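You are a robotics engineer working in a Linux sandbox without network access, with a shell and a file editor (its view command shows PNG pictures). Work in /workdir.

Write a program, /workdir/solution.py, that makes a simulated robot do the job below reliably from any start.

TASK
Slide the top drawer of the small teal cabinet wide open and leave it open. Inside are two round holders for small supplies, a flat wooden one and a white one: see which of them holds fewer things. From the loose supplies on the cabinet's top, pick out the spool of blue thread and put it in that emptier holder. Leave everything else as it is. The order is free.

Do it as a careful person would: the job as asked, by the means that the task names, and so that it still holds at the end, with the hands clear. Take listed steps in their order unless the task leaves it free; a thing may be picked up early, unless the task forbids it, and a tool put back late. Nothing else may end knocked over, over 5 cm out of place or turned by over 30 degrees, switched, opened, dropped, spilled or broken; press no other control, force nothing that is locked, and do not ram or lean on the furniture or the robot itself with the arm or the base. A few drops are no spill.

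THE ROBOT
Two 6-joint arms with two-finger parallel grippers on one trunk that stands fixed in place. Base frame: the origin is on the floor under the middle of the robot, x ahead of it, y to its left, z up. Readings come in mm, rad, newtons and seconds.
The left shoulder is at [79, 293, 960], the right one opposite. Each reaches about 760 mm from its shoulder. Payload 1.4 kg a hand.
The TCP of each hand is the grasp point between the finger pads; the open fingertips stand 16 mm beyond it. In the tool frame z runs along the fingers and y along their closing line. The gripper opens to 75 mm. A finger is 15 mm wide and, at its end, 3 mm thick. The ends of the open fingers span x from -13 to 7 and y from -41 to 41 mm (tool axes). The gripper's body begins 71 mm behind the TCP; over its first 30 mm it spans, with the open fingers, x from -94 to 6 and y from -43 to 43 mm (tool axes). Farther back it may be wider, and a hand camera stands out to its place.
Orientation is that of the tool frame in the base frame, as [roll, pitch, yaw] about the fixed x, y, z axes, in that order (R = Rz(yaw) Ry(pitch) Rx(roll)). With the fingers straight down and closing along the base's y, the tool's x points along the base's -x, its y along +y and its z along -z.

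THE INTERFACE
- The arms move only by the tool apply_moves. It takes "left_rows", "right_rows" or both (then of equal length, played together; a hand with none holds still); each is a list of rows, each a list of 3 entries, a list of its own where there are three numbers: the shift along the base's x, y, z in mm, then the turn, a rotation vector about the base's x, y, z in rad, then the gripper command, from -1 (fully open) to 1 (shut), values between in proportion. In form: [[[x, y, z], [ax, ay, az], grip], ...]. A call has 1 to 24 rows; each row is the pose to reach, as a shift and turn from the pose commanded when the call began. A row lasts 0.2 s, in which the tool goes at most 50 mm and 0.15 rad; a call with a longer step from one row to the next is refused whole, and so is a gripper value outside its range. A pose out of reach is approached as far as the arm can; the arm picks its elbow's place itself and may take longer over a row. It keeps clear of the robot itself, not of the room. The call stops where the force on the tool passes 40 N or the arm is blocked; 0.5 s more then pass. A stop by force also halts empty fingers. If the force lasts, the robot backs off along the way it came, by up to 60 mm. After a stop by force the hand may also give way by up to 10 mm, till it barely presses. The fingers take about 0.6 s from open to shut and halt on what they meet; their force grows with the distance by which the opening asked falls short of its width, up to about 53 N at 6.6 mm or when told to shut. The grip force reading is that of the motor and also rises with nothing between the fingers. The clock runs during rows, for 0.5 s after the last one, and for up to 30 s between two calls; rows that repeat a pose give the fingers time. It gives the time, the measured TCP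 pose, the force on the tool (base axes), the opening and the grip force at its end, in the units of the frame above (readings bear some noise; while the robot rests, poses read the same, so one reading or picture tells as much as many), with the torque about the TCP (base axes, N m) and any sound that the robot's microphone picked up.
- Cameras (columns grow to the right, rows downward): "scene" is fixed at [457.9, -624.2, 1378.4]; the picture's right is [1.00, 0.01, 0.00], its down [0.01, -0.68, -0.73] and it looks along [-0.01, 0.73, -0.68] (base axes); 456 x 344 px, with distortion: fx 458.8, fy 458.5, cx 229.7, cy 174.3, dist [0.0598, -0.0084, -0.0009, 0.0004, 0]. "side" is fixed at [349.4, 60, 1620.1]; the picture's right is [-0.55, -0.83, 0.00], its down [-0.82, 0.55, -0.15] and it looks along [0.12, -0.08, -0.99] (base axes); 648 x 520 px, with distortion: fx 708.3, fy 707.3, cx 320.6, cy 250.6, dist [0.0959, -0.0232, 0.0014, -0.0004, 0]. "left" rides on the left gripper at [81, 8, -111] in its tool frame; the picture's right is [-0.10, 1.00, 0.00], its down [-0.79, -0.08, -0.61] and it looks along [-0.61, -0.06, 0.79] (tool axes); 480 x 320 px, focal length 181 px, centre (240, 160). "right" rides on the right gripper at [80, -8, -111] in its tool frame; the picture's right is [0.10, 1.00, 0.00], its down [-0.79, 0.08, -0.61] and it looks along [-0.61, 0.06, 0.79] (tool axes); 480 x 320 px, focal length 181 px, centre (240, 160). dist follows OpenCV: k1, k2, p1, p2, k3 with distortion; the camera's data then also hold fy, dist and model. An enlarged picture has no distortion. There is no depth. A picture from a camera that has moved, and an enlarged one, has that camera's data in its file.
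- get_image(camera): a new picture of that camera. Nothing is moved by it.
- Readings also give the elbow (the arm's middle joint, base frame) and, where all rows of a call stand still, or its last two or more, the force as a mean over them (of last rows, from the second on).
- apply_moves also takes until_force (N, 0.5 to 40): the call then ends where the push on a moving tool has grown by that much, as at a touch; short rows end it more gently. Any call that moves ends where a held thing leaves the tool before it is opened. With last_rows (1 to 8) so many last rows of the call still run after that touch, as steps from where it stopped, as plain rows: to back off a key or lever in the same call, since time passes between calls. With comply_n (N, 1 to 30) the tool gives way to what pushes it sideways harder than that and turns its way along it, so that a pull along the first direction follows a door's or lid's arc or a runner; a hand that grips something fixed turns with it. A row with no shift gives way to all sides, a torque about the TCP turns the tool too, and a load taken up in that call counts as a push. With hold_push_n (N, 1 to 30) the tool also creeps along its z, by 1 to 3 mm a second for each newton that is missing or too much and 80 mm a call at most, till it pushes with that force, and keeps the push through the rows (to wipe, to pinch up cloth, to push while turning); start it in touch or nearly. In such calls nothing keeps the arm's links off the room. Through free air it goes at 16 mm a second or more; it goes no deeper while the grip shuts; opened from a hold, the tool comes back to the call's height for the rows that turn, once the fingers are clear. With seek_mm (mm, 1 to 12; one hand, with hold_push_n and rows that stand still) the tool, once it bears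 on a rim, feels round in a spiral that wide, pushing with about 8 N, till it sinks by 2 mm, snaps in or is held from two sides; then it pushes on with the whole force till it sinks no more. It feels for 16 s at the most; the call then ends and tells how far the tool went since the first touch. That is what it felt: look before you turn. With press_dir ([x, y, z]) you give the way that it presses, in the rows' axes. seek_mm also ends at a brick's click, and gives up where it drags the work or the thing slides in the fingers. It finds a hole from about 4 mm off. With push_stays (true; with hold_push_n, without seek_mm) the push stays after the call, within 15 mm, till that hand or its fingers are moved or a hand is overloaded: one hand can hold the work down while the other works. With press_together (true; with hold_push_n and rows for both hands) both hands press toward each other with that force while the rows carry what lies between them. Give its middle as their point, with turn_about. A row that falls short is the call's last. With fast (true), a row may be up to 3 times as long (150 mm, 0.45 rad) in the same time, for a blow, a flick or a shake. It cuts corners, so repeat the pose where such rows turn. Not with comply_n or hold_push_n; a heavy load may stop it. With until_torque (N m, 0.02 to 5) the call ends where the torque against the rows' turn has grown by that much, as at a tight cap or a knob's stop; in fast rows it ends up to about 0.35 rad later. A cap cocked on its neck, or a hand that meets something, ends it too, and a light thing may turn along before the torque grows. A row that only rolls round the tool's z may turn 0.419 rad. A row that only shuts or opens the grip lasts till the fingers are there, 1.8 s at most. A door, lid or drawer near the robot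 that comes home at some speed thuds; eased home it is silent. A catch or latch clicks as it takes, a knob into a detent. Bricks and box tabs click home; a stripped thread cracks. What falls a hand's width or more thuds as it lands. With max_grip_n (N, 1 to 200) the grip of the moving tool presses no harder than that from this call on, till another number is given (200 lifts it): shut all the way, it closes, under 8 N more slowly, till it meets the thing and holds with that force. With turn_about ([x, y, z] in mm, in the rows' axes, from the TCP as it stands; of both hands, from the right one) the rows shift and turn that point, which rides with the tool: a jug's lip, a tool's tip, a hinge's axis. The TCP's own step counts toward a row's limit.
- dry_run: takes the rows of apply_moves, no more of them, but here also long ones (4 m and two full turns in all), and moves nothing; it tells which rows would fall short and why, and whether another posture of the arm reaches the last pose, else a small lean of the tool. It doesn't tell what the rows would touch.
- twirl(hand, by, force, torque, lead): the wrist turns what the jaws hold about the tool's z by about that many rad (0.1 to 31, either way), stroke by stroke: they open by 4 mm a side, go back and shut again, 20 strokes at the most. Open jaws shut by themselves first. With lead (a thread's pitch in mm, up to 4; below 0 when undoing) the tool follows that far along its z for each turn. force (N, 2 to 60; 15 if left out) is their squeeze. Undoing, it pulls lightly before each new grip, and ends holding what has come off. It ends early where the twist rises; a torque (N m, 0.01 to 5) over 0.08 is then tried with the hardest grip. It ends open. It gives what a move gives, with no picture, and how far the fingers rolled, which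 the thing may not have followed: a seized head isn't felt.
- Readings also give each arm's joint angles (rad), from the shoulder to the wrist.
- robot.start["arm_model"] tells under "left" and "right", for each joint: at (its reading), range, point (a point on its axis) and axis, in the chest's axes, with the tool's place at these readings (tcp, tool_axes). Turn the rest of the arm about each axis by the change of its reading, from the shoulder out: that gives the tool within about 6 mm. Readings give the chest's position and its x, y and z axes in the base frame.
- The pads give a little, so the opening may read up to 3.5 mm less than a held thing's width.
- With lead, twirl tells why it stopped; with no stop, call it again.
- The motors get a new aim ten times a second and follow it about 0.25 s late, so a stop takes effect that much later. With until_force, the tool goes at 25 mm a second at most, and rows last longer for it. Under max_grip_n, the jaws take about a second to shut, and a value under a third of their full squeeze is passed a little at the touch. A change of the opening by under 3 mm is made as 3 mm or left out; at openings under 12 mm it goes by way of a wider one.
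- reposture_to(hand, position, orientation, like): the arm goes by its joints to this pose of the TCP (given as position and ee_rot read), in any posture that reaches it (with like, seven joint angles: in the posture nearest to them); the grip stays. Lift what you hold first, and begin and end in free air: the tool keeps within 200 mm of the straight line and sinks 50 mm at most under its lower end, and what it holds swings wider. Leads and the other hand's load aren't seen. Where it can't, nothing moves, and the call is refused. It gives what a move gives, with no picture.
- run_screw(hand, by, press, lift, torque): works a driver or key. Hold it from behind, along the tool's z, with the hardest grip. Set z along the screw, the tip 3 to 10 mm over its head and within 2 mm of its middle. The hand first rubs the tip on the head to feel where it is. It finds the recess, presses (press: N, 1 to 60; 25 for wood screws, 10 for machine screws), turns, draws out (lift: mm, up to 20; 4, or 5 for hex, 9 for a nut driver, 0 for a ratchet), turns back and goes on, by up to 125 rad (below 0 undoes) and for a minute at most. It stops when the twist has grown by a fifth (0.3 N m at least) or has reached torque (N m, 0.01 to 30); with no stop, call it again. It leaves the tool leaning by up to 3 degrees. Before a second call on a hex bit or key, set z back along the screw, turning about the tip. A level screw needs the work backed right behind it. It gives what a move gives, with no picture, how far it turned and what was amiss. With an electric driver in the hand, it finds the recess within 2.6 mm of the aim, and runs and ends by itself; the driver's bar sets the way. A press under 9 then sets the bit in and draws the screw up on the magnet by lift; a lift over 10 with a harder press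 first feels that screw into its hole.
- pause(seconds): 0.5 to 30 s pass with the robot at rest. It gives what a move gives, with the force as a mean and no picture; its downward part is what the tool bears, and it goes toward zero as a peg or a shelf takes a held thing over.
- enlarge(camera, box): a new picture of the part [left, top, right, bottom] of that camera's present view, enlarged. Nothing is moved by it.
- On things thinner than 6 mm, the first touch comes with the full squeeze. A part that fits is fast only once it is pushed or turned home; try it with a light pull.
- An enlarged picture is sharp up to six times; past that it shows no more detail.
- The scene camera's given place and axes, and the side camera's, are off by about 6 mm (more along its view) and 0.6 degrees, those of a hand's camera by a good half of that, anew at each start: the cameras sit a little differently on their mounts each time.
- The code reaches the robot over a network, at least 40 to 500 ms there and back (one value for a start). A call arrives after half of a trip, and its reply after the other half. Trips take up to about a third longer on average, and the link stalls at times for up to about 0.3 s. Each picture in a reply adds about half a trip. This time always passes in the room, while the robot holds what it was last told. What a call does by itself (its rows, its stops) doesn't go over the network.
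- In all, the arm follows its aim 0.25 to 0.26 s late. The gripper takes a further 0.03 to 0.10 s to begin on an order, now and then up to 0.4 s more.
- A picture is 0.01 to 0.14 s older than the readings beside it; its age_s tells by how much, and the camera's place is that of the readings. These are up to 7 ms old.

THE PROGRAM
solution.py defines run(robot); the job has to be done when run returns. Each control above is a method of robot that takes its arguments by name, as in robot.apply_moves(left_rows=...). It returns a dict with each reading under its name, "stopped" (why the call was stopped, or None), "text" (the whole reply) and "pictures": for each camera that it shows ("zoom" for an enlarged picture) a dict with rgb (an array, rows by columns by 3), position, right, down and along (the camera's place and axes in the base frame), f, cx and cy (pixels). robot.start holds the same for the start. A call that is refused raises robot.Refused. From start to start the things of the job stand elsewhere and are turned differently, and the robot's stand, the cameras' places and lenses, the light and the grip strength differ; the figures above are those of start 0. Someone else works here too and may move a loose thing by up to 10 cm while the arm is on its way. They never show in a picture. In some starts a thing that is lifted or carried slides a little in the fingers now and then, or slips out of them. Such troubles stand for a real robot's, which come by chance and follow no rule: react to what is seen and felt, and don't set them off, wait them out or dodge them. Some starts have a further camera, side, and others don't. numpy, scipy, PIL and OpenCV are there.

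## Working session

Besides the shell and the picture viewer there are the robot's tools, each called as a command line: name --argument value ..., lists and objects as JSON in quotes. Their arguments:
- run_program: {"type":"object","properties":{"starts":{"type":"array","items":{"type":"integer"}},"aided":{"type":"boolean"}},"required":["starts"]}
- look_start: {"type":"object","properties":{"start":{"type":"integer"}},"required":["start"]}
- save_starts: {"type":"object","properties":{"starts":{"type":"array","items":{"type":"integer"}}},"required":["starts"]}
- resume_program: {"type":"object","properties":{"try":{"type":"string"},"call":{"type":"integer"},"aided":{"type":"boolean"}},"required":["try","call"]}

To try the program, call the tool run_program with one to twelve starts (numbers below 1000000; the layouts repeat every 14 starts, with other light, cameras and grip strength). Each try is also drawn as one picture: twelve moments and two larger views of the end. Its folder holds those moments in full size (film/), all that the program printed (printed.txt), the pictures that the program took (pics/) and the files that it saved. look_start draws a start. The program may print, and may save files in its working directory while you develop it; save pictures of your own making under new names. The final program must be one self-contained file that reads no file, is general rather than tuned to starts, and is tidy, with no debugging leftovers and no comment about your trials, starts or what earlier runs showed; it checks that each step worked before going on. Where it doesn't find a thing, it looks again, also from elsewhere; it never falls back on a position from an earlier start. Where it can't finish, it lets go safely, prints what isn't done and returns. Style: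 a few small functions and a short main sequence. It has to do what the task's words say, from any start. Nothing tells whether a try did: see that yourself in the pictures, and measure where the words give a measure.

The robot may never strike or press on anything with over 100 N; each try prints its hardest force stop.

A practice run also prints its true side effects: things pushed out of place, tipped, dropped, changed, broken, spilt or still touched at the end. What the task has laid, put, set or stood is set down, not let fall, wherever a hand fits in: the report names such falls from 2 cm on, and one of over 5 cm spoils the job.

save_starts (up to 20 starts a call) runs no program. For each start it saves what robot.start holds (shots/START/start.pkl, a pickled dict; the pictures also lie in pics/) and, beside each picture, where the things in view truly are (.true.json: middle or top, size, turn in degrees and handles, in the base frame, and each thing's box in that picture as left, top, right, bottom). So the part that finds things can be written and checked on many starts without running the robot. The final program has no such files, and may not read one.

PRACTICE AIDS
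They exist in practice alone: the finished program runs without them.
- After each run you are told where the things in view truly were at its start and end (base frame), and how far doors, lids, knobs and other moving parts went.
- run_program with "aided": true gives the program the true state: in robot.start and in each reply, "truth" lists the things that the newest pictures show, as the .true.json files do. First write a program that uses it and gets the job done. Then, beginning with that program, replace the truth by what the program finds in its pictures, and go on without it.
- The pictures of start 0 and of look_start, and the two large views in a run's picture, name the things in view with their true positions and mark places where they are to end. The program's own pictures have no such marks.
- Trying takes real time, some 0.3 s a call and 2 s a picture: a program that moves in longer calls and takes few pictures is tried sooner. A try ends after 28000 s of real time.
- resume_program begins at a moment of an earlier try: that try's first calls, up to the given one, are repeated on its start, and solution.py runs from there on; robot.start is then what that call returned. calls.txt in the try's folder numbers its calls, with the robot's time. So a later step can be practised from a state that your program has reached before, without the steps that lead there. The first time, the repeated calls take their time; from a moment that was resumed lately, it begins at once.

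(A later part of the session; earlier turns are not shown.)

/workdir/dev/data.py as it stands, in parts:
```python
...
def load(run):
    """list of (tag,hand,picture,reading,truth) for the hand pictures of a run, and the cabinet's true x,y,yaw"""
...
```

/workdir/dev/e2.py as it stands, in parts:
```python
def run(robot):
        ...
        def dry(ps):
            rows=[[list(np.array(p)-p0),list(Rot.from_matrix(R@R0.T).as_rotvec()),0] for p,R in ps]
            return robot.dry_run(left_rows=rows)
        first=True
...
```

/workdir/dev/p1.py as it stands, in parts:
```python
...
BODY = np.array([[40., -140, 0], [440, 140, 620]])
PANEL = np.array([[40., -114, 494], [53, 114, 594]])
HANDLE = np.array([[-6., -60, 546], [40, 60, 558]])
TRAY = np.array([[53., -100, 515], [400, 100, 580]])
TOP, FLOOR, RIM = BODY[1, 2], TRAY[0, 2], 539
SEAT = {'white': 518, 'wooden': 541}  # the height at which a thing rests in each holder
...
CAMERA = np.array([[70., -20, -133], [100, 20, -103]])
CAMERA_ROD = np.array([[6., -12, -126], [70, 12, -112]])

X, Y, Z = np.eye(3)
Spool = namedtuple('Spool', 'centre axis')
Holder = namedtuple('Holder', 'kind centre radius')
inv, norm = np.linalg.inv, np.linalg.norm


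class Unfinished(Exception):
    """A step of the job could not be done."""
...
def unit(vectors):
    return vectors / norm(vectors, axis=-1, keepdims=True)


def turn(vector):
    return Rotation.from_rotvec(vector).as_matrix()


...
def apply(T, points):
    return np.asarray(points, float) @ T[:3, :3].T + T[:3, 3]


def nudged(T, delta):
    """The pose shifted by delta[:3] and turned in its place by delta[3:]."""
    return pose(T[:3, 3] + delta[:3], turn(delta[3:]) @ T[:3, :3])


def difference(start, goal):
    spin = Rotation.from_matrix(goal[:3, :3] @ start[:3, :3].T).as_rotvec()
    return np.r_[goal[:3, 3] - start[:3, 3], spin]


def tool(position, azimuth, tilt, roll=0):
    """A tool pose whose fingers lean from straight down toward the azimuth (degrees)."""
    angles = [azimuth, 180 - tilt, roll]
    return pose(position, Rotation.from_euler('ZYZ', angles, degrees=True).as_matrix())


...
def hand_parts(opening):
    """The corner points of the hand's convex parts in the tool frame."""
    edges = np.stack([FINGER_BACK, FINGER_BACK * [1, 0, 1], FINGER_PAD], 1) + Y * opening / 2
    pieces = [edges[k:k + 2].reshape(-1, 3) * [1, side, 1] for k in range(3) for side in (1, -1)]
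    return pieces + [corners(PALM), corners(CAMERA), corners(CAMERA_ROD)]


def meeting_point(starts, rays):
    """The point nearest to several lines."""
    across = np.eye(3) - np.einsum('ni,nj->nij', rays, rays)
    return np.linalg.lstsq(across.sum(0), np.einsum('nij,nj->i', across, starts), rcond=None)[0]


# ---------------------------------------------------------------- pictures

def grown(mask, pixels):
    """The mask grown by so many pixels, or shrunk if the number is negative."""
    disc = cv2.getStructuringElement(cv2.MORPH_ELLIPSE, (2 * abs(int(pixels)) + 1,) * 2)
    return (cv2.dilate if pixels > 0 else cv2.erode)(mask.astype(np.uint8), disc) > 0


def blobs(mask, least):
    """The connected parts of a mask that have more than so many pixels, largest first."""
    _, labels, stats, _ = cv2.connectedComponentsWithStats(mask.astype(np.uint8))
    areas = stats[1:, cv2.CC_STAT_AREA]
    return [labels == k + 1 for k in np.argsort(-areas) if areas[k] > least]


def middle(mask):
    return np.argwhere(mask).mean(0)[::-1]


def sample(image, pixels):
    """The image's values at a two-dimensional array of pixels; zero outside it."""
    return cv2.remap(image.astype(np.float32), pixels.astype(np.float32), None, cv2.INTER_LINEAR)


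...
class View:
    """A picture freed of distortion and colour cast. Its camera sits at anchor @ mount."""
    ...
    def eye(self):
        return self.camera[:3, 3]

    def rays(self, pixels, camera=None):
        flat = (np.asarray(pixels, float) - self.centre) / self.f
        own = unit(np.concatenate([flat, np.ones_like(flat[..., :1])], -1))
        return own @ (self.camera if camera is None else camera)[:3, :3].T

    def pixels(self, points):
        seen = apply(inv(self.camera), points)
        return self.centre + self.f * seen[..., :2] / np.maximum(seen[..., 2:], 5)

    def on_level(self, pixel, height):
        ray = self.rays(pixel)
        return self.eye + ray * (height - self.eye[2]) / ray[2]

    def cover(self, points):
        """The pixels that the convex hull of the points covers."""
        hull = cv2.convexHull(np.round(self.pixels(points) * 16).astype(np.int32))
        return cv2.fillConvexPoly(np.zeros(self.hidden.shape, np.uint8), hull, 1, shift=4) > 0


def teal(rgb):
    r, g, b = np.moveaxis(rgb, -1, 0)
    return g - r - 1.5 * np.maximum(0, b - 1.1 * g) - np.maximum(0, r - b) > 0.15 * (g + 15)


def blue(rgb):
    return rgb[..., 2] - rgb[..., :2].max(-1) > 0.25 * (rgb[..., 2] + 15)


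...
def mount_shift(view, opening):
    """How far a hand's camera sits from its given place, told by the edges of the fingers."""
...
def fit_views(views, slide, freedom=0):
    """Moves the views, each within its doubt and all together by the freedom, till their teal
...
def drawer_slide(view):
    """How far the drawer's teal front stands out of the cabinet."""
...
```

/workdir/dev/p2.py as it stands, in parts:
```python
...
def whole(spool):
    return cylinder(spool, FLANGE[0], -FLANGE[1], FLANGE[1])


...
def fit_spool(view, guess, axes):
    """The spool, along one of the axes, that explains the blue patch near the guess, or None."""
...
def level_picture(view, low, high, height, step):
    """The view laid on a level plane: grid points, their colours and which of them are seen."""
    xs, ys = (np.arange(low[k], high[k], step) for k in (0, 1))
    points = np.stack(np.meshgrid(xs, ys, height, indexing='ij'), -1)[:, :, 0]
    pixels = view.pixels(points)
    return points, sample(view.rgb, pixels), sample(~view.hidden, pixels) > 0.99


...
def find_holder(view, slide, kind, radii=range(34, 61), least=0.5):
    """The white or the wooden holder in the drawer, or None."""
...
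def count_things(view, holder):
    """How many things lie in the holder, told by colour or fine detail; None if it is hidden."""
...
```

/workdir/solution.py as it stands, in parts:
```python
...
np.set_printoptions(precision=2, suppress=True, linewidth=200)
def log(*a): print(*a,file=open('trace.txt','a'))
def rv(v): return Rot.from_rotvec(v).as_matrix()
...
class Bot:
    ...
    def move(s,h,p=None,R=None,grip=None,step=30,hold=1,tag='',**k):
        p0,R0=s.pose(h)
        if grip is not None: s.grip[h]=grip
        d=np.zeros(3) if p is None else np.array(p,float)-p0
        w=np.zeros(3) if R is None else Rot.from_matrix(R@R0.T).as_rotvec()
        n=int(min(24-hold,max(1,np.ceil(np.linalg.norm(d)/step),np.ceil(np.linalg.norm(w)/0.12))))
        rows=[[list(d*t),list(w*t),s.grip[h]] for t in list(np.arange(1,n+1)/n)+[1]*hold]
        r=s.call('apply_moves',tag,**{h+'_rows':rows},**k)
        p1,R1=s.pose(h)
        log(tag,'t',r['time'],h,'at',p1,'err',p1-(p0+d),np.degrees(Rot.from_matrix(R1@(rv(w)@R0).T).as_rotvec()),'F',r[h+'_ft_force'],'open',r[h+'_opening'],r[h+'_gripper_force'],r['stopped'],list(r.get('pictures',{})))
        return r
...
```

View /workdir/viz/a.png

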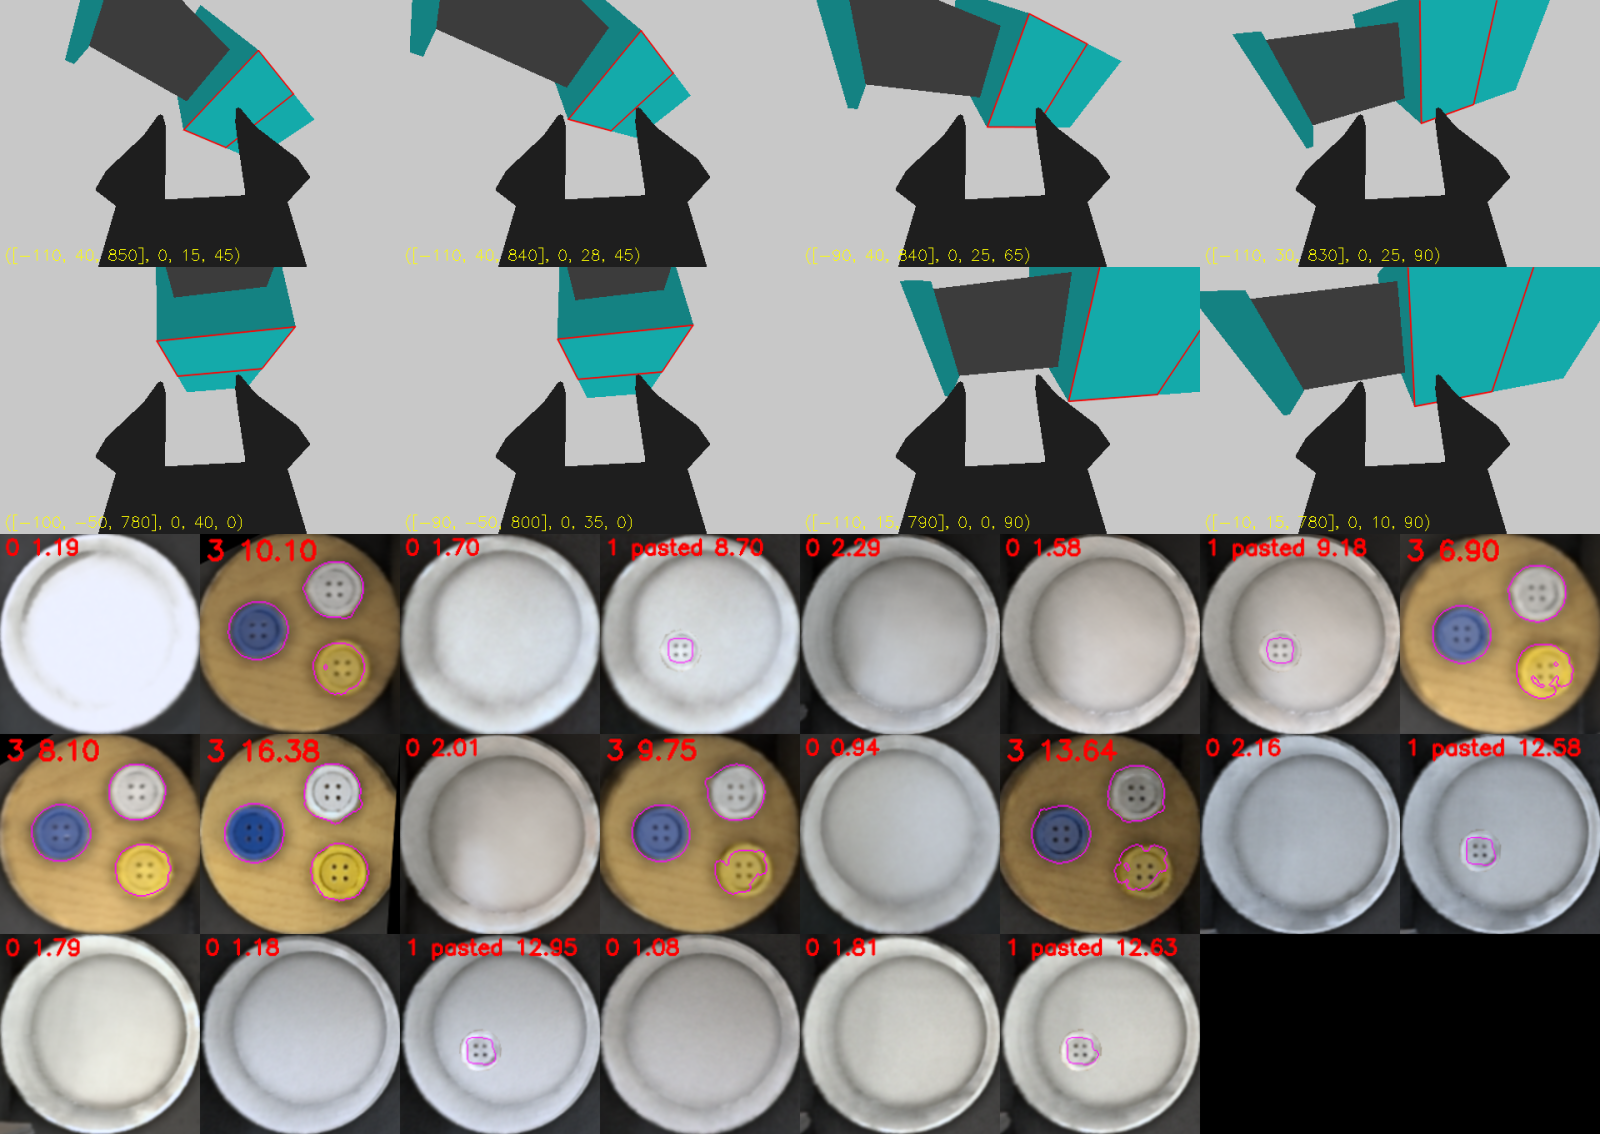

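```bash
cd /workdir/dev && cat >> p2.py <<'E'


def clutter_boxes(views, spool):
    """Boxes round the other things on the top: places that no view shows as bare teal."""
    covered = []
    for height in (5, 48):
        bare, other = False, False
        for view in views:
            points, rgb, seen = level_picture(view, BODY[0] + 6, BODY[1] - 5, TOP + height, 3)
            if spool:
                seen &= sample(grown(view.cover(whole(spool)), 3), view.pixels(points)) == 0
            thing = grown(grown(seen & ~teal(rgb), 3), -3)
            bare, other = bare | (seen & ~thing), other | thing
        covered.append(other & ~bare)
    boxes = []
    for mask, height in ((covered[0], 18), (covered[0] & covered[1], 100)):
        for thing in blobs(grown(grown(mask, -1), 1), 12):
            foot = points[thing]
            boxes.append([[*foot.min(0)[:2] - 2, TOP], [*foot.max(0)[:2] + 2, TOP + height]])
    return boxes
E
cat > p3.py <<'E'


# ---------------------------------------------------------------- the arms

class Arm:
    """One arm with its camera, which tells by how much the arm's readings are off."""

    def __init__(self, cell, side):
        self.cell, self.side, self.sign = cell, side, 1 if side == 'left' else -1
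        self.error = self.usual_error = np.zeros(6)
        self.load = None  # the held spool in the tool frame
        self.read(cell.robot.start)
        self.asked_opening = self.opening
        view = View(cell.robot.start['pictures'][side])
        self.given_mount = inv(self.reading) @ view.anchor
        view.anchor, view.mount = np.eye(4), self.given_mount
        self.mount = pose(mount_shift(view, self.opening)) @ self.given_mount

    def read(self, reply):
        rotation = Rotation.from_euler('xyz', reply[f'{self.side}_ee_rot']).as_matrix()
        self.reading = pose(reply[f'{self.side}_position'], rotation)
        self.opening = reply[f'{self.side}_opening']

    @property
    def pose(self):
        return nudged(self.cell.from_base @ self.reading, self.error)

    def view(self, picture, gains=None):
        view = View(picture, gains)
        self.reading = view.anchor @ inv(self.given_mount)
        view.anchor, view.mount, view.doubt = self.pose, self.mount, np.repeat([6, 0.05], 3)
        covers = [view.cover(apply(view.anchor, part)) for part in hand_parts(self.opening)[:-2]]
        view.hidden = grown(np.any(covers, 0), view.f / 90)
        return view

    def learn(self, view, thorough):
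        self.error = difference(self.cell.from_base @ self.reading, view.anchor)
        if thorough:
            self.usual_error = self.error

    def look(self, thorough=False):
        """Takes a picture and corrects the hand's pose by the cabinet's outline in it."""
        self.error = self.usual_error
        view = self.view(self.cell.robot.get_image(camera=self.side)['pictures'][self.side])
        if not thorough:
            view.doubt = np.repeat([3.5, 0.02], 3)
        if fit_views([view], self.cell.slide)[1] > 0.2:
            self.learn(view, thorough)
        view.anchor = self.pose
        return view

    def zoom(self, view, point, radius):
        """An enlarged picture round a point of the view just taken."""
        size = np.array(view.hidden.shape[::-1])
        half = np.clip(view.f * radius / apply(inv(view.camera), point)[2], 27, size[1] / 2) * size / size[1]
        centre = np.clip(view.pixels(point), half, size - half)
        box = [int(edge) for edge in (*centre - half, *centre + half)]
        return self.view(self.cell.robot.enlarge(camera=self.side, box=box)['pictures']['zoom'], view.gains)

    def rows(self, steps):
        to_base = self.cell.from_base[:3, :3]
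        grip = float(np.clip(1 - self.asked_opening / 37.5, -1, 1))
        return {f'{self.side}_rows': [[*(step.reshape(2, 3) @ to_base).tolist(), grip] for step in steps]}

    def play(self, steps, **options):
        reply = self.cell.robot.apply_moves(**self.rows(steps), **options)
        self.read(reply)
        return not reply['stopped'] and 'out of reach' not in reply['text']

    def move(self, goal, speed=150, **options):
        """Goes straight to a pose; tells whether it got there without a stop."""
        way = difference(self.pose, goal)
        count = int(max(norm(way[:3]) / (0.2 * speed), norm(way[3:]) / 0.12)) + 1
        for rows in map(len, np.array_split(range(count), count // 23 + 1)):
            if not self.play([way * min(k + 1, rows) / count for k in range(rows + 1)], **options):
                return False
        return True

    def settle(self, goal, speed=60):
        """Goes to a pose and takes up what the soft joints leave."""
        for _ in range(3):
            if not self.move(goal, speed):
                return False
            if norm(difference(self.pose, goal)[:3]) < 1.5:
                break
        return True

    def set_fingers(self, opening, **options):
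        self.asked_opening = opening
        self.play(np.zeros((3, 6)), **options)

    def reaches(self, poses):
        """For each pose, whether the arm can get there."""
        reply = self.cell.robot.dry_run(**self.rows([difference(self.pose, T) for T in poses]))
        short = re.findall(r'\d+', str(reply.get(f'{self.side} hand would fall short', '')).split('(')[0])
        return [str(row + 1) not in short for row in range(len(poses))]

    def outward(self, T):
        """The pose a little farther from the shoulder, to keep some reach in hand."""
        shoulder = apply(self.cell.from_base, SHOULDER * [1, self.sign, 1])
        return pose(12 * unit(apply(T, WRIST) - shoulder)) @ T

    def room(self, poses, boxes, opening):
        """The least room between hand and boxes, less a doubt that grows away from the fingers."""
        parts = hand_parts(opening) + ([whole(self.load)[::6]] if self.load else [])
        ends = np.array([pair for part in parts for pair in itertools.combinations(part, 2)])
        own = np.unique(np.linspace(ends[:, 0], ends[:, 1], 5).reshape(-1, 3).round(), axis=0)
        points = np.array([apply(T, own) for T in poses])[:, :, None]
        gaps = np.maximum(boxes[:, 0] - points, points - boxes[:, 1]).max(-1).min(-1)
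        return (gaps - 0.07 * norm(own, axis=1)).min()

    def travel(self, goal):
        """Goes to a pose by the lowest way that keeps clear of the cabinet and its things."""
        start, boxes = self.pose, self.cell.obstacles()
        needed = min(10, self.room([start, goal], boxes, self.opening) - 2)
        way = [start, goal]
        for height in np.arange(max(start[2, 3], goal[2, 3]), TOP + 200, 25):
            poses = [nudged(a, difference(a, b) * share) for a, b in zip(way, way[1:])
                     for share in np.linspace(0, 1, 15)]
            if self.room(poses, boxes, self.opening) >= needed:
                break
            way = [start] + [pose(Z * (height - T[2, 3])) @ T for T in (start, goal)] + [goal]
        return all(self.move(T, 80 if self.load else 150) for T in way[1:])

    def look_from(self, place):
        """Looks from a place that is given for the left arm and mirrored for the right."""
        position, tilt, roll = place
        self.asked_opening = 75
        self.travel(tool(np.multiply(position, [1, self.sign, 1]), 0, tilt, roll * self.sign))
        return self.look(thorough=place == OVERVIEW)

    def park(self):
        self.asked_opening = 75
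        self.move(pose(Z * np.clip(900 - self.pose[2, 3], 0, 100)) @ self.pose)
        self.move(self.cell.from_base @ tool([290, 300 * self.sign, 960], 0, 10))


class Cell:
    """The robot and what it knows of the cabinet."""

    def __init__(self, robot):
        self.robot, self.from_base = robot, np.eye(4)
        self.slide, self.holders = 0, {}
        self.clutter = [[[*BODY[0, :2], TOP], [*BODY[1, :2], TOP + 100]]]
        self.arms = [Arm(self, 'left'), Arm(self, 'right')]
        self.arm = None

    def use_arm_for(self, point):
        """Makes the arm on the point's side the working one; tells whether that is a change."""
        leftward = apply(inv(self.from_base), point)[1] + (12 * self.arm.sign if self.arm else 12)
        wanted, other = self.arms if leftward > 0 else self.arms[::-1]
        if wanted is self.arm:
            return False
        other.park()
        self.arm = wanted
        return True

    def obstacles(self, spot=None):
        """Boxes to keep clear of, without the holder in which the spot lies."""
        wall = TRAY * [1, 0, 1] + [[0, TRAY[1, 1], 0], [0, TRAY[1, 1] + 8, 0]]
        floor = TRAY * [1, 1, 0] + [Z * (FLOOR - 20), Z * FLOOR]
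        drawer = [box - X * self.slide for box in (PANEL, HANDLE, floor, wall, np.sort(wall * [1, -1, 1], 0))]
        holders = [[h.centre - [h.radius, h.radius, RIM - FLOOR], h.centre + [h.radius, h.radius, 6]]
                   for h in self.holders.values() if spot is None or not lies_in(h, spot)]
        return np.array([BODY] + drawer + holders + self.clutter)


def lies_in(holder, point):
    return norm((point - holder.centre)[:2]) < holder.radius - 8 and point[2] < RIM + 45


def backed(T, distance):
    return T @ pose(-Z * distance)


def best_pose(arm, choices, opening, spot):
    """Of groups of (cost, pose), the cheapest pose that is in reach and leaves room, or None."""
    boxes = np.vstack([arm.cell.obstacles(spot), FURNITURE])
    best, least = None, np.inf
    for group in choices:
        rated = []
        for cost, T in group:
            room = arm.room([T, backed(T, 25), backed(T, 50)], boxes, opening)
            if room > -5:
                rated.append((cost + 3 * max(0, 6 - room), T))
        rated = [(cost, T) for cost, T in rated if cost < least]
        for (cost, T), fine in zip(rated, rated and arm.reaches([arm.outward(T) for _, T in rated])):
            if fine and cost < least:
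                best, least = T, cost
    return best


# ---------------------------------------------------------------- the cabinet and its drawer

def guess_cabinet(views):
    """The frame change to the cabinet that explains the views best, or None if none does."""
    patches = [(view, blobs(grown(teal(view.rgb) & (view.rgb[..., 0] < 140), -2), 400)) for view in views]
    sights = [(view.eye, view.rays(middle(found[0]))) for view, found in patches if found]
    if len(sights) < 2:
        return None
    x, y, _ = meeting_point(*map(np.array, zip(*sights)))
    anchors, fits = [view.anchor for view in views], []
    for yaw in np.arctan2(y, x) + np.array([0, -0.5, 0.5]):
        guess = pose(160 * X) @ inv(pose([x, y, 0], turn(Z * yaw)))
        for view, anchor in zip(views, anchors):
            view.anchor = guess @ anchor
        common, match = fit_views(views, 0, freedom=60)
        fits.append((match, common @ guess))
    for view, anchor in zip(views, anchors):
        view.anchor = anchor
    match, change = max(fits, key=lambda fit: fit[0])
    return change if match > 0.3 else None


def find_cabinet(cell):
    """Places the cabinet roughly from the first pictures, then finely from a nearer look."""
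    pictures = cell.robot.start['pictures']
    views = [View(pictures[name]) for name in ('scene', 'side') if name in pictures]
    views += [arm.view(pictures[arm.side]) for arm in cell.arms]
    change = guess_cabinet(views)
    for arm, azimuth in itertools.product(cell.arms, (-30, 30)):
        if change is None:
            arm.park()
            arm.move(tool([350, 250 * arm.sign, 1000], azimuth, 25))
            views.append(arm.view(cell.robot.get_image(camera=arm.side)['pictures'][arm.side]))
            change = guess_cabinet(views)
    if change is None:
        raise Unfinished('the teal cabinet was not found')
    cell.from_base = change
    for view in views:
        view.anchor = change @ view.anchor
    cell.use_arm_for(HANDLE.mean(0))
    views.append(cell.arm.look_from(OVERVIEW))
    views[-1].anchor = change @ cell.arm.reading
    common, match = fit_views(views, 0, freedom=20)
    if match < 0.3:
        raise Unfinished('the teal thing in view does not have the shape of the cabinet')
    cell.from_base = common @ change
    cell.arm.learn(views[-1], thorough=True)


def pull_handle(cell, attempt):
    """Pinches the bar of the handle and draws the drawer out as far as the arm can."""
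    arm = cell.arm

    def hold(slide, tilt, lean):
        return tool([-slide, 12 * arm.sign, HANDLE[:, 2].mean()], 0, tilt, 90 * arm.sign) @ pose(0, turn(-Y * lean))

    styles = [(25, 0.15), (30, 0.15), (30, 0.25), (35, 0.25), (40, 0.25), (40, 0.35), (45, 0.35)]
    fine = arm.reaches([arm.outward(hold(cell.slide, *style)) for style in styles])
    tilt, lean = styles[fine.index(True) if any(fine) else -1]
    grasp = backed(hold(cell.slide, tilt, lean), (3, -2, 7)[attempt % 3])
    arm.asked_opening = 38
    arm.travel(backed(grasp, 80))
    arm.look()
    if arm.settle(backed(grasp, 25)) and arm.settle(grasp):
        arm.set_fingers(0, max_grip_n=25)
        if 7 < arm.opening < 17:
            ends = np.arange(cell.slide + 20, OPEN + 1, 20)
            fine = arm.reaches([hold(end + 15, 12, 0.1) for end in ends])
            end = max(ends[fine], default=cell.slide + 100)
            arm.move(backed(hold(end, 12, 0.1), 3), speed=60)
            cell.slide = -arm.pose[0, 3]
    arm.set_fingers(34)
    arm.move(backed(arm.pose, 50), speed=60)


def push_front(cell):
    """Draws the drawer farther with shut fingers behind its front, where the arm is less cramped."""
    arm = cell.arm
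    start, end = (tool([PANEL[1, 0] + ahead, 20 * arm.sign, PANEL[1, 2] + 2], 0, -10, 90 * arm.sign)
                  for ahead in (25 - cell.slide, 4 - OPEN))
    arm.asked_opening = 0
    arm.travel(pose(50 * Z) @ start)
    arm.look()
    if arm.settle(start):
        arm.move(end, speed=50)
        cell.slide = PANEL[1, 0] + 4 - arm.pose[0, 3]
    arm.move(pose(15 * X) @ arm.pose, speed=60)
    arm.move(pose(50 * Z) @ arm.pose)


def measure_slide(cell):
    cell.slide = drawer_slide(cell.arm.look_from(DRAWER_VIEWS[0]))
    return cell.slide


def open_drawer(cell):
    for attempt in range(6):
        if cell.slide < 150:
            pull_handle(cell, attempt)
        else:
            push_front(cell)
        if measure_slide(cell) >= WIDE_OPEN:
            return
    raise Unfinished(f'the drawer is open by only {cell.slide} mm')


def emptier_holder(cell):
    """Counts the things in both holders and names the one with fewer."""
    counts = {}
    for place in DRAWER_VIEWS:
        view = cell.arm.look_from(place)
        for kind in SEAT:
            holder = find_holder(view, cell.slide, kind)
            if holder:
                cell.holders[kind] = holder
                count = count_things(cell.arm.zoom(view, holder.centre, holder.radius + 20), holder)
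                if count is not None:
                    counts[kind] = count
        if len(set(counts.values())) == 2:
            print(f"The wooden holder has {counts['wooden']} things, the white one {counts['white']}.")
            return min(counts, key=counts.get)
    raise Unfinished(f'could not tell which holder has fewer things (counted {counts})')


# ---------------------------------------------------------------- the spool

def spot_spool(arm, view):
    """The spool, if the view just taken shows it on the top or in the drawer."""
    axes = [Z] + [turn(Z * angle) @ X for angle in np.arange(0, np.pi, np.pi / 18)]
    places = ((TOP, BODY), (FLOOR + 10, np.array([TRAY[0] - X * arm.cell.slide, [BODY[0, 0], *TRAY[1, 1:]]])))
    for patch, (level, box) in itertools.product(blobs(blue(view.rgb) & ~view.hidden, 6)[:4], places):
        guess = view.on_level(middle(patch), level + 20)
        if np.all(abs(guess - box.mean(0))[:2] < np.ptp(box, axis=0)[:2] / 2 + 15):
            spool = fit_spool(arm.zoom(view, guess, 40), guess, axes)
            if spool and -15 < spool.centre[2] - level < 50:
                return rested(spool, view.eye, arm.cell)
    return None


def rested(spool, eye, cell):
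    """The spool moved along the line of sight to where it rests on what is under it."""
    seats = [SEAT[kind] for kind, holder in cell.holders.items() if lies_in(holder, spool.centre)]
    level = TOP if spool.centre[2] > TOP - 15 else max(seats, default=FLOOR)
    sight = unit(spool.centre - eye)
    rise = level - whole(spool)[:, 2].min()
    return Spool(spool.centre + sight * rise * sight[2] / (sight[2] ** 2 + 0.3), spool.axis)


def search_top(cell):
    views, spool = [], None
    for place in TOP_VIEWS:
        views.append(cell.arm.look_from(place))
        spool = spot_spool(cell.arm, views[-1]) or spool
    cell.clutter = clutter_boxes(views, spool)
    return spool


def search_drawer(cell):
    for place in DRAWER_VIEWS:
        view = cell.arm.look_from(place)
        for kind, holder in cell.holders.items():
            cell.holders[kind] = find_holder(view, cell.slide, kind, [holder.radius]) or holder
        spool = spot_spool(cell.arm, view)
        if spool:
            return spool
    return None


def plan_grasp(arm, spool):
    """Gives a grasp pose and the opening for it. A lying spool is taken across or by its ends."""
    if abs(spool.axis[2]) > 0.7:
        sides = [(azimuth, 55) for azimuth in (0, -15, 15, -30, 30, -45, 45)]
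    else:
        heading = np.degrees(np.arctan2(spool.axis[1], spool.axis[0]))
        sides = [((heading + 90) % 180 - 90, 50), (heading % 180 - 90, 65)]
    for opening in sorted({opening for _, opening in sides}):
        choices = [[(abs(tilt - 20) + 0.15 * abs(azimuth), tool(spool.centre + Z * height, azimuth, tilt) @ pose(2 * X))
                    for tilt in range(5, 61, 5) for height in (7, 13)]
                   for azimuth, width in sides if width == opening]
        grasp = best_pose(arm, choices, opening, spool.centre)
        if grasp is not None:
            return grasp, opening
    raise Unfinished('the spool is out of reach, or there is no room to take it')


def holding(arm):
    if not 20 < arm.opening < 48:
        arm.load = None
    return arm.load is not None


def pick_up(arm, spool):
    """Closes in on the spool, looking again at each step, and lifts it; tells whether it did."""
    grasp, arm.asked_opening = plan_grasp(arm, spool)
    arm.travel(pose(20 * Z) @ backed(grasp, 70))
    for distance in (35, 0):
        seen = spot_spool(arm, arm.look())
        if not seen or norm(seen.centre - spool.centre) > 15 or abs(seen.axis @ spool.axis) < 0.9:
            return False
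        grasp, spool = pose(seen.centre - spool.centre) @ grasp, seen
        if not arm.settle(backed(grasp, distance)):
            return False
    arm.set_fingers(0, max_grip_n=20)
    arm.load = Spool(apply(inv(arm.pose), spool.centre) * [1, 0, 1], spool.axis @ arm.pose[:3, :3])
    if holding(arm):
        arm.move(pose(25 * Z) @ arm.pose, speed=50)
    if not holding(arm):
        let_go(arm)
    return holding(arm)


def let_go(arm):
    arm.load = None
    arm.set_fingers(max(48, arm.opening + 18))
    arm.move(pose(45 * Z) @ arm.pose, speed=60)


def resting_pose(arm, spot, azimuth, tilt):
    """The tool pose in which the held spool touches the spot."""
    T = tool(0, azimuth, tilt)
    foot = np.r_[apply(T, arm.load.centre)[:2], apply(T, whole(arm.load))[:, 2].min()]
    return pose(spot - foot) @ T


def plan_release(arm, spot, tilt):
    """A release pose at the spot, tilted as nearly as the room allows as the spool was taken."""
    choices = [[(abs(change) + 0.1 * abs(azimuth), resting_pose(arm, spot, azimuth, tilt + change))
                for change in range(-25, 11, 5)] for azimuth in (0, -15, 15, -30, 30)]
    load, arm.load = arm.load, None
    release = best_pose(arm, choices, 48, spot)
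    arm.load = load
    if release is None:
        raise Unfinished('there is no room to set the spool down in the holder')
    return release


def set_down(cell, kind):
    """Carries the spool over the holder, following it by sight, and lowers it till it rests."""
    arm, height = cell.arm, 75
    tilt = np.degrees(np.arccos(-arm.pose[2, 2]))
    for _ in range(8):
        holder = cell.holders[kind]
        release = plan_release(arm, np.r_[holder.centre[:2], SEAT[kind]], tilt)
        arm.travel(pose(Z * height) @ release)
        if not holding(arm):
            return
        view = arm.look()
        view.hidden |= grown(view.cover(apply(view.anchor, whole(arm.load))), 4)
        cell.holders[kind] = find_holder(view, cell.slide, kind, [holder.radius], least=0.3) or holder
        shift = cell.holders[kind].centre - holder.centre
        if norm(shift) < 10 and height < 75:
            release = pose(shift) @ release
            arm.settle(pose(12 * Z) @ release)
            arm.move(pose(-2 * Z) @ release, speed=20)
            let_go(arm)
            return
        height = 35 if norm(shift) < 10 else 75
    raise Unfinished('the holder could not be kept in sight')


def deliver_spool(cell, kind):
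    searches = [search_top, search_drawer]
    for _ in range(10):
        spool = searches[0](cell) or searches[1](cell)
        if not spool:
            raise Unfinished('the spool of blue thread was not found')
        if lies_in(cell.holders[kind], spool.centre):
            return
        if not cell.use_arm_for(spool.centre) and pick_up(cell.arm, spool):
            set_down(cell, kind)
            searches = [search_drawer, search_top]
    raise Unfinished('the spool could not be brought into the holder')


def run(robot):
    cell = Cell(robot)
    try:
        find_cabinet(cell)
        open_drawer(cell)
        kind = emptier_holder(cell)
        deliver_spool(cell, kind)
        if measure_slide(cell) < WIDE_OPEN:
            open_drawer(cell)
        print(f'Done: the drawer is open by {cell.slide} mm and the spool is in the {kind} holder.')
    except (Unfinished, robot.Refused) as trouble:
        print(f'Not done: {trouble}.')
    if cell.arm:
        cell.arm.park()
E
python3 - <<'E'
s=open('p1.py').read()
s=s.replace("""CAMERA_ROD = np.array([[6., -12, -126], [70, 12, -112]])
""","""CAMERA_ROD = np.array([[6., -12, -126], [70, 12, -112]])
WRIST = np.array([-43., 0, -240])
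SHOULDER = np.array([79., 293, 960])  # the left one, in the base frame

# Places to look from: the tool's position, tilt and roll.
OVERVIEW = ((-100, 40, 840), 22, 60)
TOP_VIEWS = [OVERVIEW, ((-100, -50, 780), 40, 0)]
DRAWER_VIEWS = [((-110, 15, 790), 0, 90), ((-20, 10, 780), 10, 90), ((-190, 10, 770), 0, 90)]
""").replace("""TOP, FLOOR, RIM =""","""FURNITURE = np.array([[[-400., 190, 0], [440, 400, 920]], [[-400, -400, 0], [440, -190, 920]]])  # may stand beside it
OPEN, WIDE_OPEN = 300, 280  # how far the drawer is drawn, and the least that will do
TOP, FLOOR, RIM =""")
open('p1.py','w').write(s)
E
cat > wrap.py <<'E'


# ---- development wrapper
import pickle, traceback, sys, time
np.set_printoptions(precision=1, suppress=True, linewidth=220)
_LOG, _TR, _DEPTH = [], open('trace.txt', 'w'), [0]
def _log(*a): print('  ' * _DEPTH[0], *a, file=_TR, flush=True)
def _short(x):
    if isinstance(x, np.ndarray) and x.shape == (4, 4):
        return f'<{x[:3,3]} z{(x[:3,2]*100).round()}>'
    if isinstance(x, (View, Arm, Cell)): return getattr(x, 'side', type(x).__name__)
    if isinstance(x, (Spool, Holder)): return type(x).__name__ + str([_short(i) for i in x]).replace("'", '')
    if isinstance(x, np.ndarray): return str(x.round(2) if abs(x).max(initial=0) <= 1 else x).replace('\n', '')[:80]
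    if isinstance(x, (list, tuple)): return '[' + ','.join(_short(i) for i in x[:8]) + ']'
    if isinstance(x, (float, np.floating)): return f'{x:.2f}'
    return str(x)[:60]
def _traced(f, name, args=True):
    def g(*a, **k):
        if args: _log(name, *[_short(i) for i in a], k or '')
        _DEPTH[0] += 1
        try: r = f(*a, **k)
        finally: _DEPTH[0] -= 1
        extra = ''
        if name == 'look':
            extra = f'err {a[0].error * np.repeat([1, 57.3], 3)} pose {_short(a[0].pose)}'
        if name in ('look', 'zoom'):
            _LOG.append((name, dict(vars(r), rgb=np.clip(r.rgb, 0, 255).astype(np.uint8)), a[0].cell.slide, a[0].load and tuple(a[0].load), a[0].cell.from_base)); extra += f' #{len(_LOG)-1}'
        if name in ('move', 'set_fingers'): extra = f'at {_short(a[0].pose)} open {a[0].opening}'
        if r is not None or extra or not args: _log('=>', '' if args else name, _short(r), extra)
        return r
    return g
for _n in 'find_cabinet pull_handle push_front measure_slide emptier_holder spot_spool search_top search_drawer plan_grasp pick_up let_go plan_release set_down'.split():
    if _n in globals(): globals()[_n] = _traced(globals()[_n], _n)
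for _n in 'fit_views fit_spool find_holder count_things clutter_boxes mount_shift'.split():
    globals()[_n] = _traced(globals()[_n], _n, False)
for _n in 'look zoom move set_fingers reaches park'.split():
    setattr(Arm, _n, _traced(getattr(Arm, _n), _n, _n in ('move', 'park')))
class _Spy:
    def __init__(s, r): s.r = r; s.start = r.start; s.Refused = r.Refused
    def __getattr__(s, n):
        def f(**k):
            r = getattr(s.r, n)(**k)
            if n == 'apply_moves':
                h = 'left' if 'left_rows' in k else 'right'
                odd = [l[:200] for l in r['text'].split('\n') if 'reach' in l or 'sound' in l.lower() or 'heard' in l]
                _log('.', r['time'], 'F', r[h + '_ft_force'], r['stopped'] or '', odd or '')
            if n == 'dry_run': _log('.', {a: str(b)[:230] for a, b in r.items() if 'short' in a})
            return r
        return f
_run = run
def run(robot):
    try: _run(_Spy(robot))
    except Exception: traceback.print_exc(file=sys.stdout); traceback.print_exc(file=_TR)
    finally: pickle.dump(_LOG, open('views.pkl', 'wb')); _TR.close()
E
cat p1.py p2.py p3.py wrap.py > ../solution.py; cd ..; python3 -c "
import ast;ast.parse(open('solution.py').read())"; wc -l dev/p?.py
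```

```text
  303 dev/p1.py
  100 dev/p2.py
  480 dev/p3.py
  883 total
```

run_program --starts '[1]'

```text
start 1: the program ran to its end; ended at 118 s after 81 calls; force stops 0; side effects: none; picture: runs/011_start1/film.png
truly, at the start (base frame, mm): top stationery cabinet drawer middle [678.0, 10.0, 537.0], slid to 0.0 (shut 0.0, open 315.0); thread spool middle [584.0, 105.0, 641.0], turned 113.0 degrees; embossing folder lid middle [412.0, -325.0, 810.0], turned to -0.0 degrees (shut 0.0, open 78.0); press bed middle [416.0, -325.0, 804.0], slid to 0.0 (shut 0.0, open 165.0); steel roller middle [500.0, -325.0, 829.0], turned to 0.0 degrees (shut 0.0, open 360.0); crank embossing press middle [500.0, -325.0, 822.0], turned -90.0 degrees; cream note paper middle [255.0, -350.0, 760.0], its own corners [[201.0, -280.0, 760.0], [201.0, -420.0, 760.0], [309.0, -420.0, 760.0], [309.0, -280.0, 760.0]], 100% lying open; eraser middle [620.0, -93.0, 626.0], turned -90.0 degrees; glue stick middle [700.0, -103.0, 668.0], turned -90.0 degrees; pink washi tape roll middle [710.0, 7.0, 627.0], turned -90.0 degrees
truly, at the end (base frame, mm): top stationery cabinet drawer middle [395.0, 10.0, 537.0], slid to 282.6 (shut 0.0, open 315.0); thread spool middle [350.0, -38.0, 545.0], turned 128.0 degrees; button dish middle [358.0, -35.0, 526.0], turned -90.0 degrees; embossing folder lid middle [412.0, -325.0, 810.0], turned to -0.0 degrees (shut 0.0, open 78.0); press bed middle [416.0, -325.0, 804.0], slid to 0.0 (shut 0.0, open 165.0); cream note paper middle [255.0, -350.0, 760.0], its own corners [[201.0, -280.0, 760.0], [201.0, -420.0, 760.0], [309.0, -420.0, 760.0], [309.0, -280.0, 760.0]], 100% lying open; steel roller middle [500.0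, -325.0, 829.0], turned to 0.0 degrees (shut 0.0, open 360.0); crank embossing press middle [500.0, -325.0, 822.0], turned -90.0 degrees; punch lever middle [585.0, -580.0, 833.0], turned to -0.0 degrees (shut 0.0, open 15.0); punch catch drawer middle [549.0, -580.0, 767.0], slid to 0.0 (shut 0.0, open 100.0)
truly, parts that move: top stationery cabinet drawer slides from 0 (shut) to 315 (open) mm: 0 at the start, 0 to 282.6 on the way, 282.6 at the end; embossing folder lid turns from 0 (shut) to 78 (open) degrees: -0 at the start, -0 to -0 on the way, -0 at the end; press bed slides from 0 (shut) to 165 (open) mm: 0 at the start, 0 to 0 on the way, 0 at the end; steel roller turns from 0 (shut) to 360 (open) degrees: 0 at the start, 0 to 0 on the way, 0 at the end; second stationery cabinet drawer slides from 0 (shut) to 315 (open) mm: 0 at the start, 0 to 0 on the way, 0 at the end; third stationery cabinet drawer slides from 0 (shut) to 315 (open) mm: 0 at the start, 0 to 0 on the way, 0 at the end; fourth stationery cabinet drawer slides from 0 (shut) to 315 (open) mm: 0 at the start, 0 to 0 on the way, 0 at the end; fifth stationery cabinet drawer slides from 0 (shut) to 315 (open) mm: 0 at the start, 0 to 0 on the way, 0 at the end
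The wooden holder has 3 things, the white one 0.
Not done: the spool of blue thread was not found.
```

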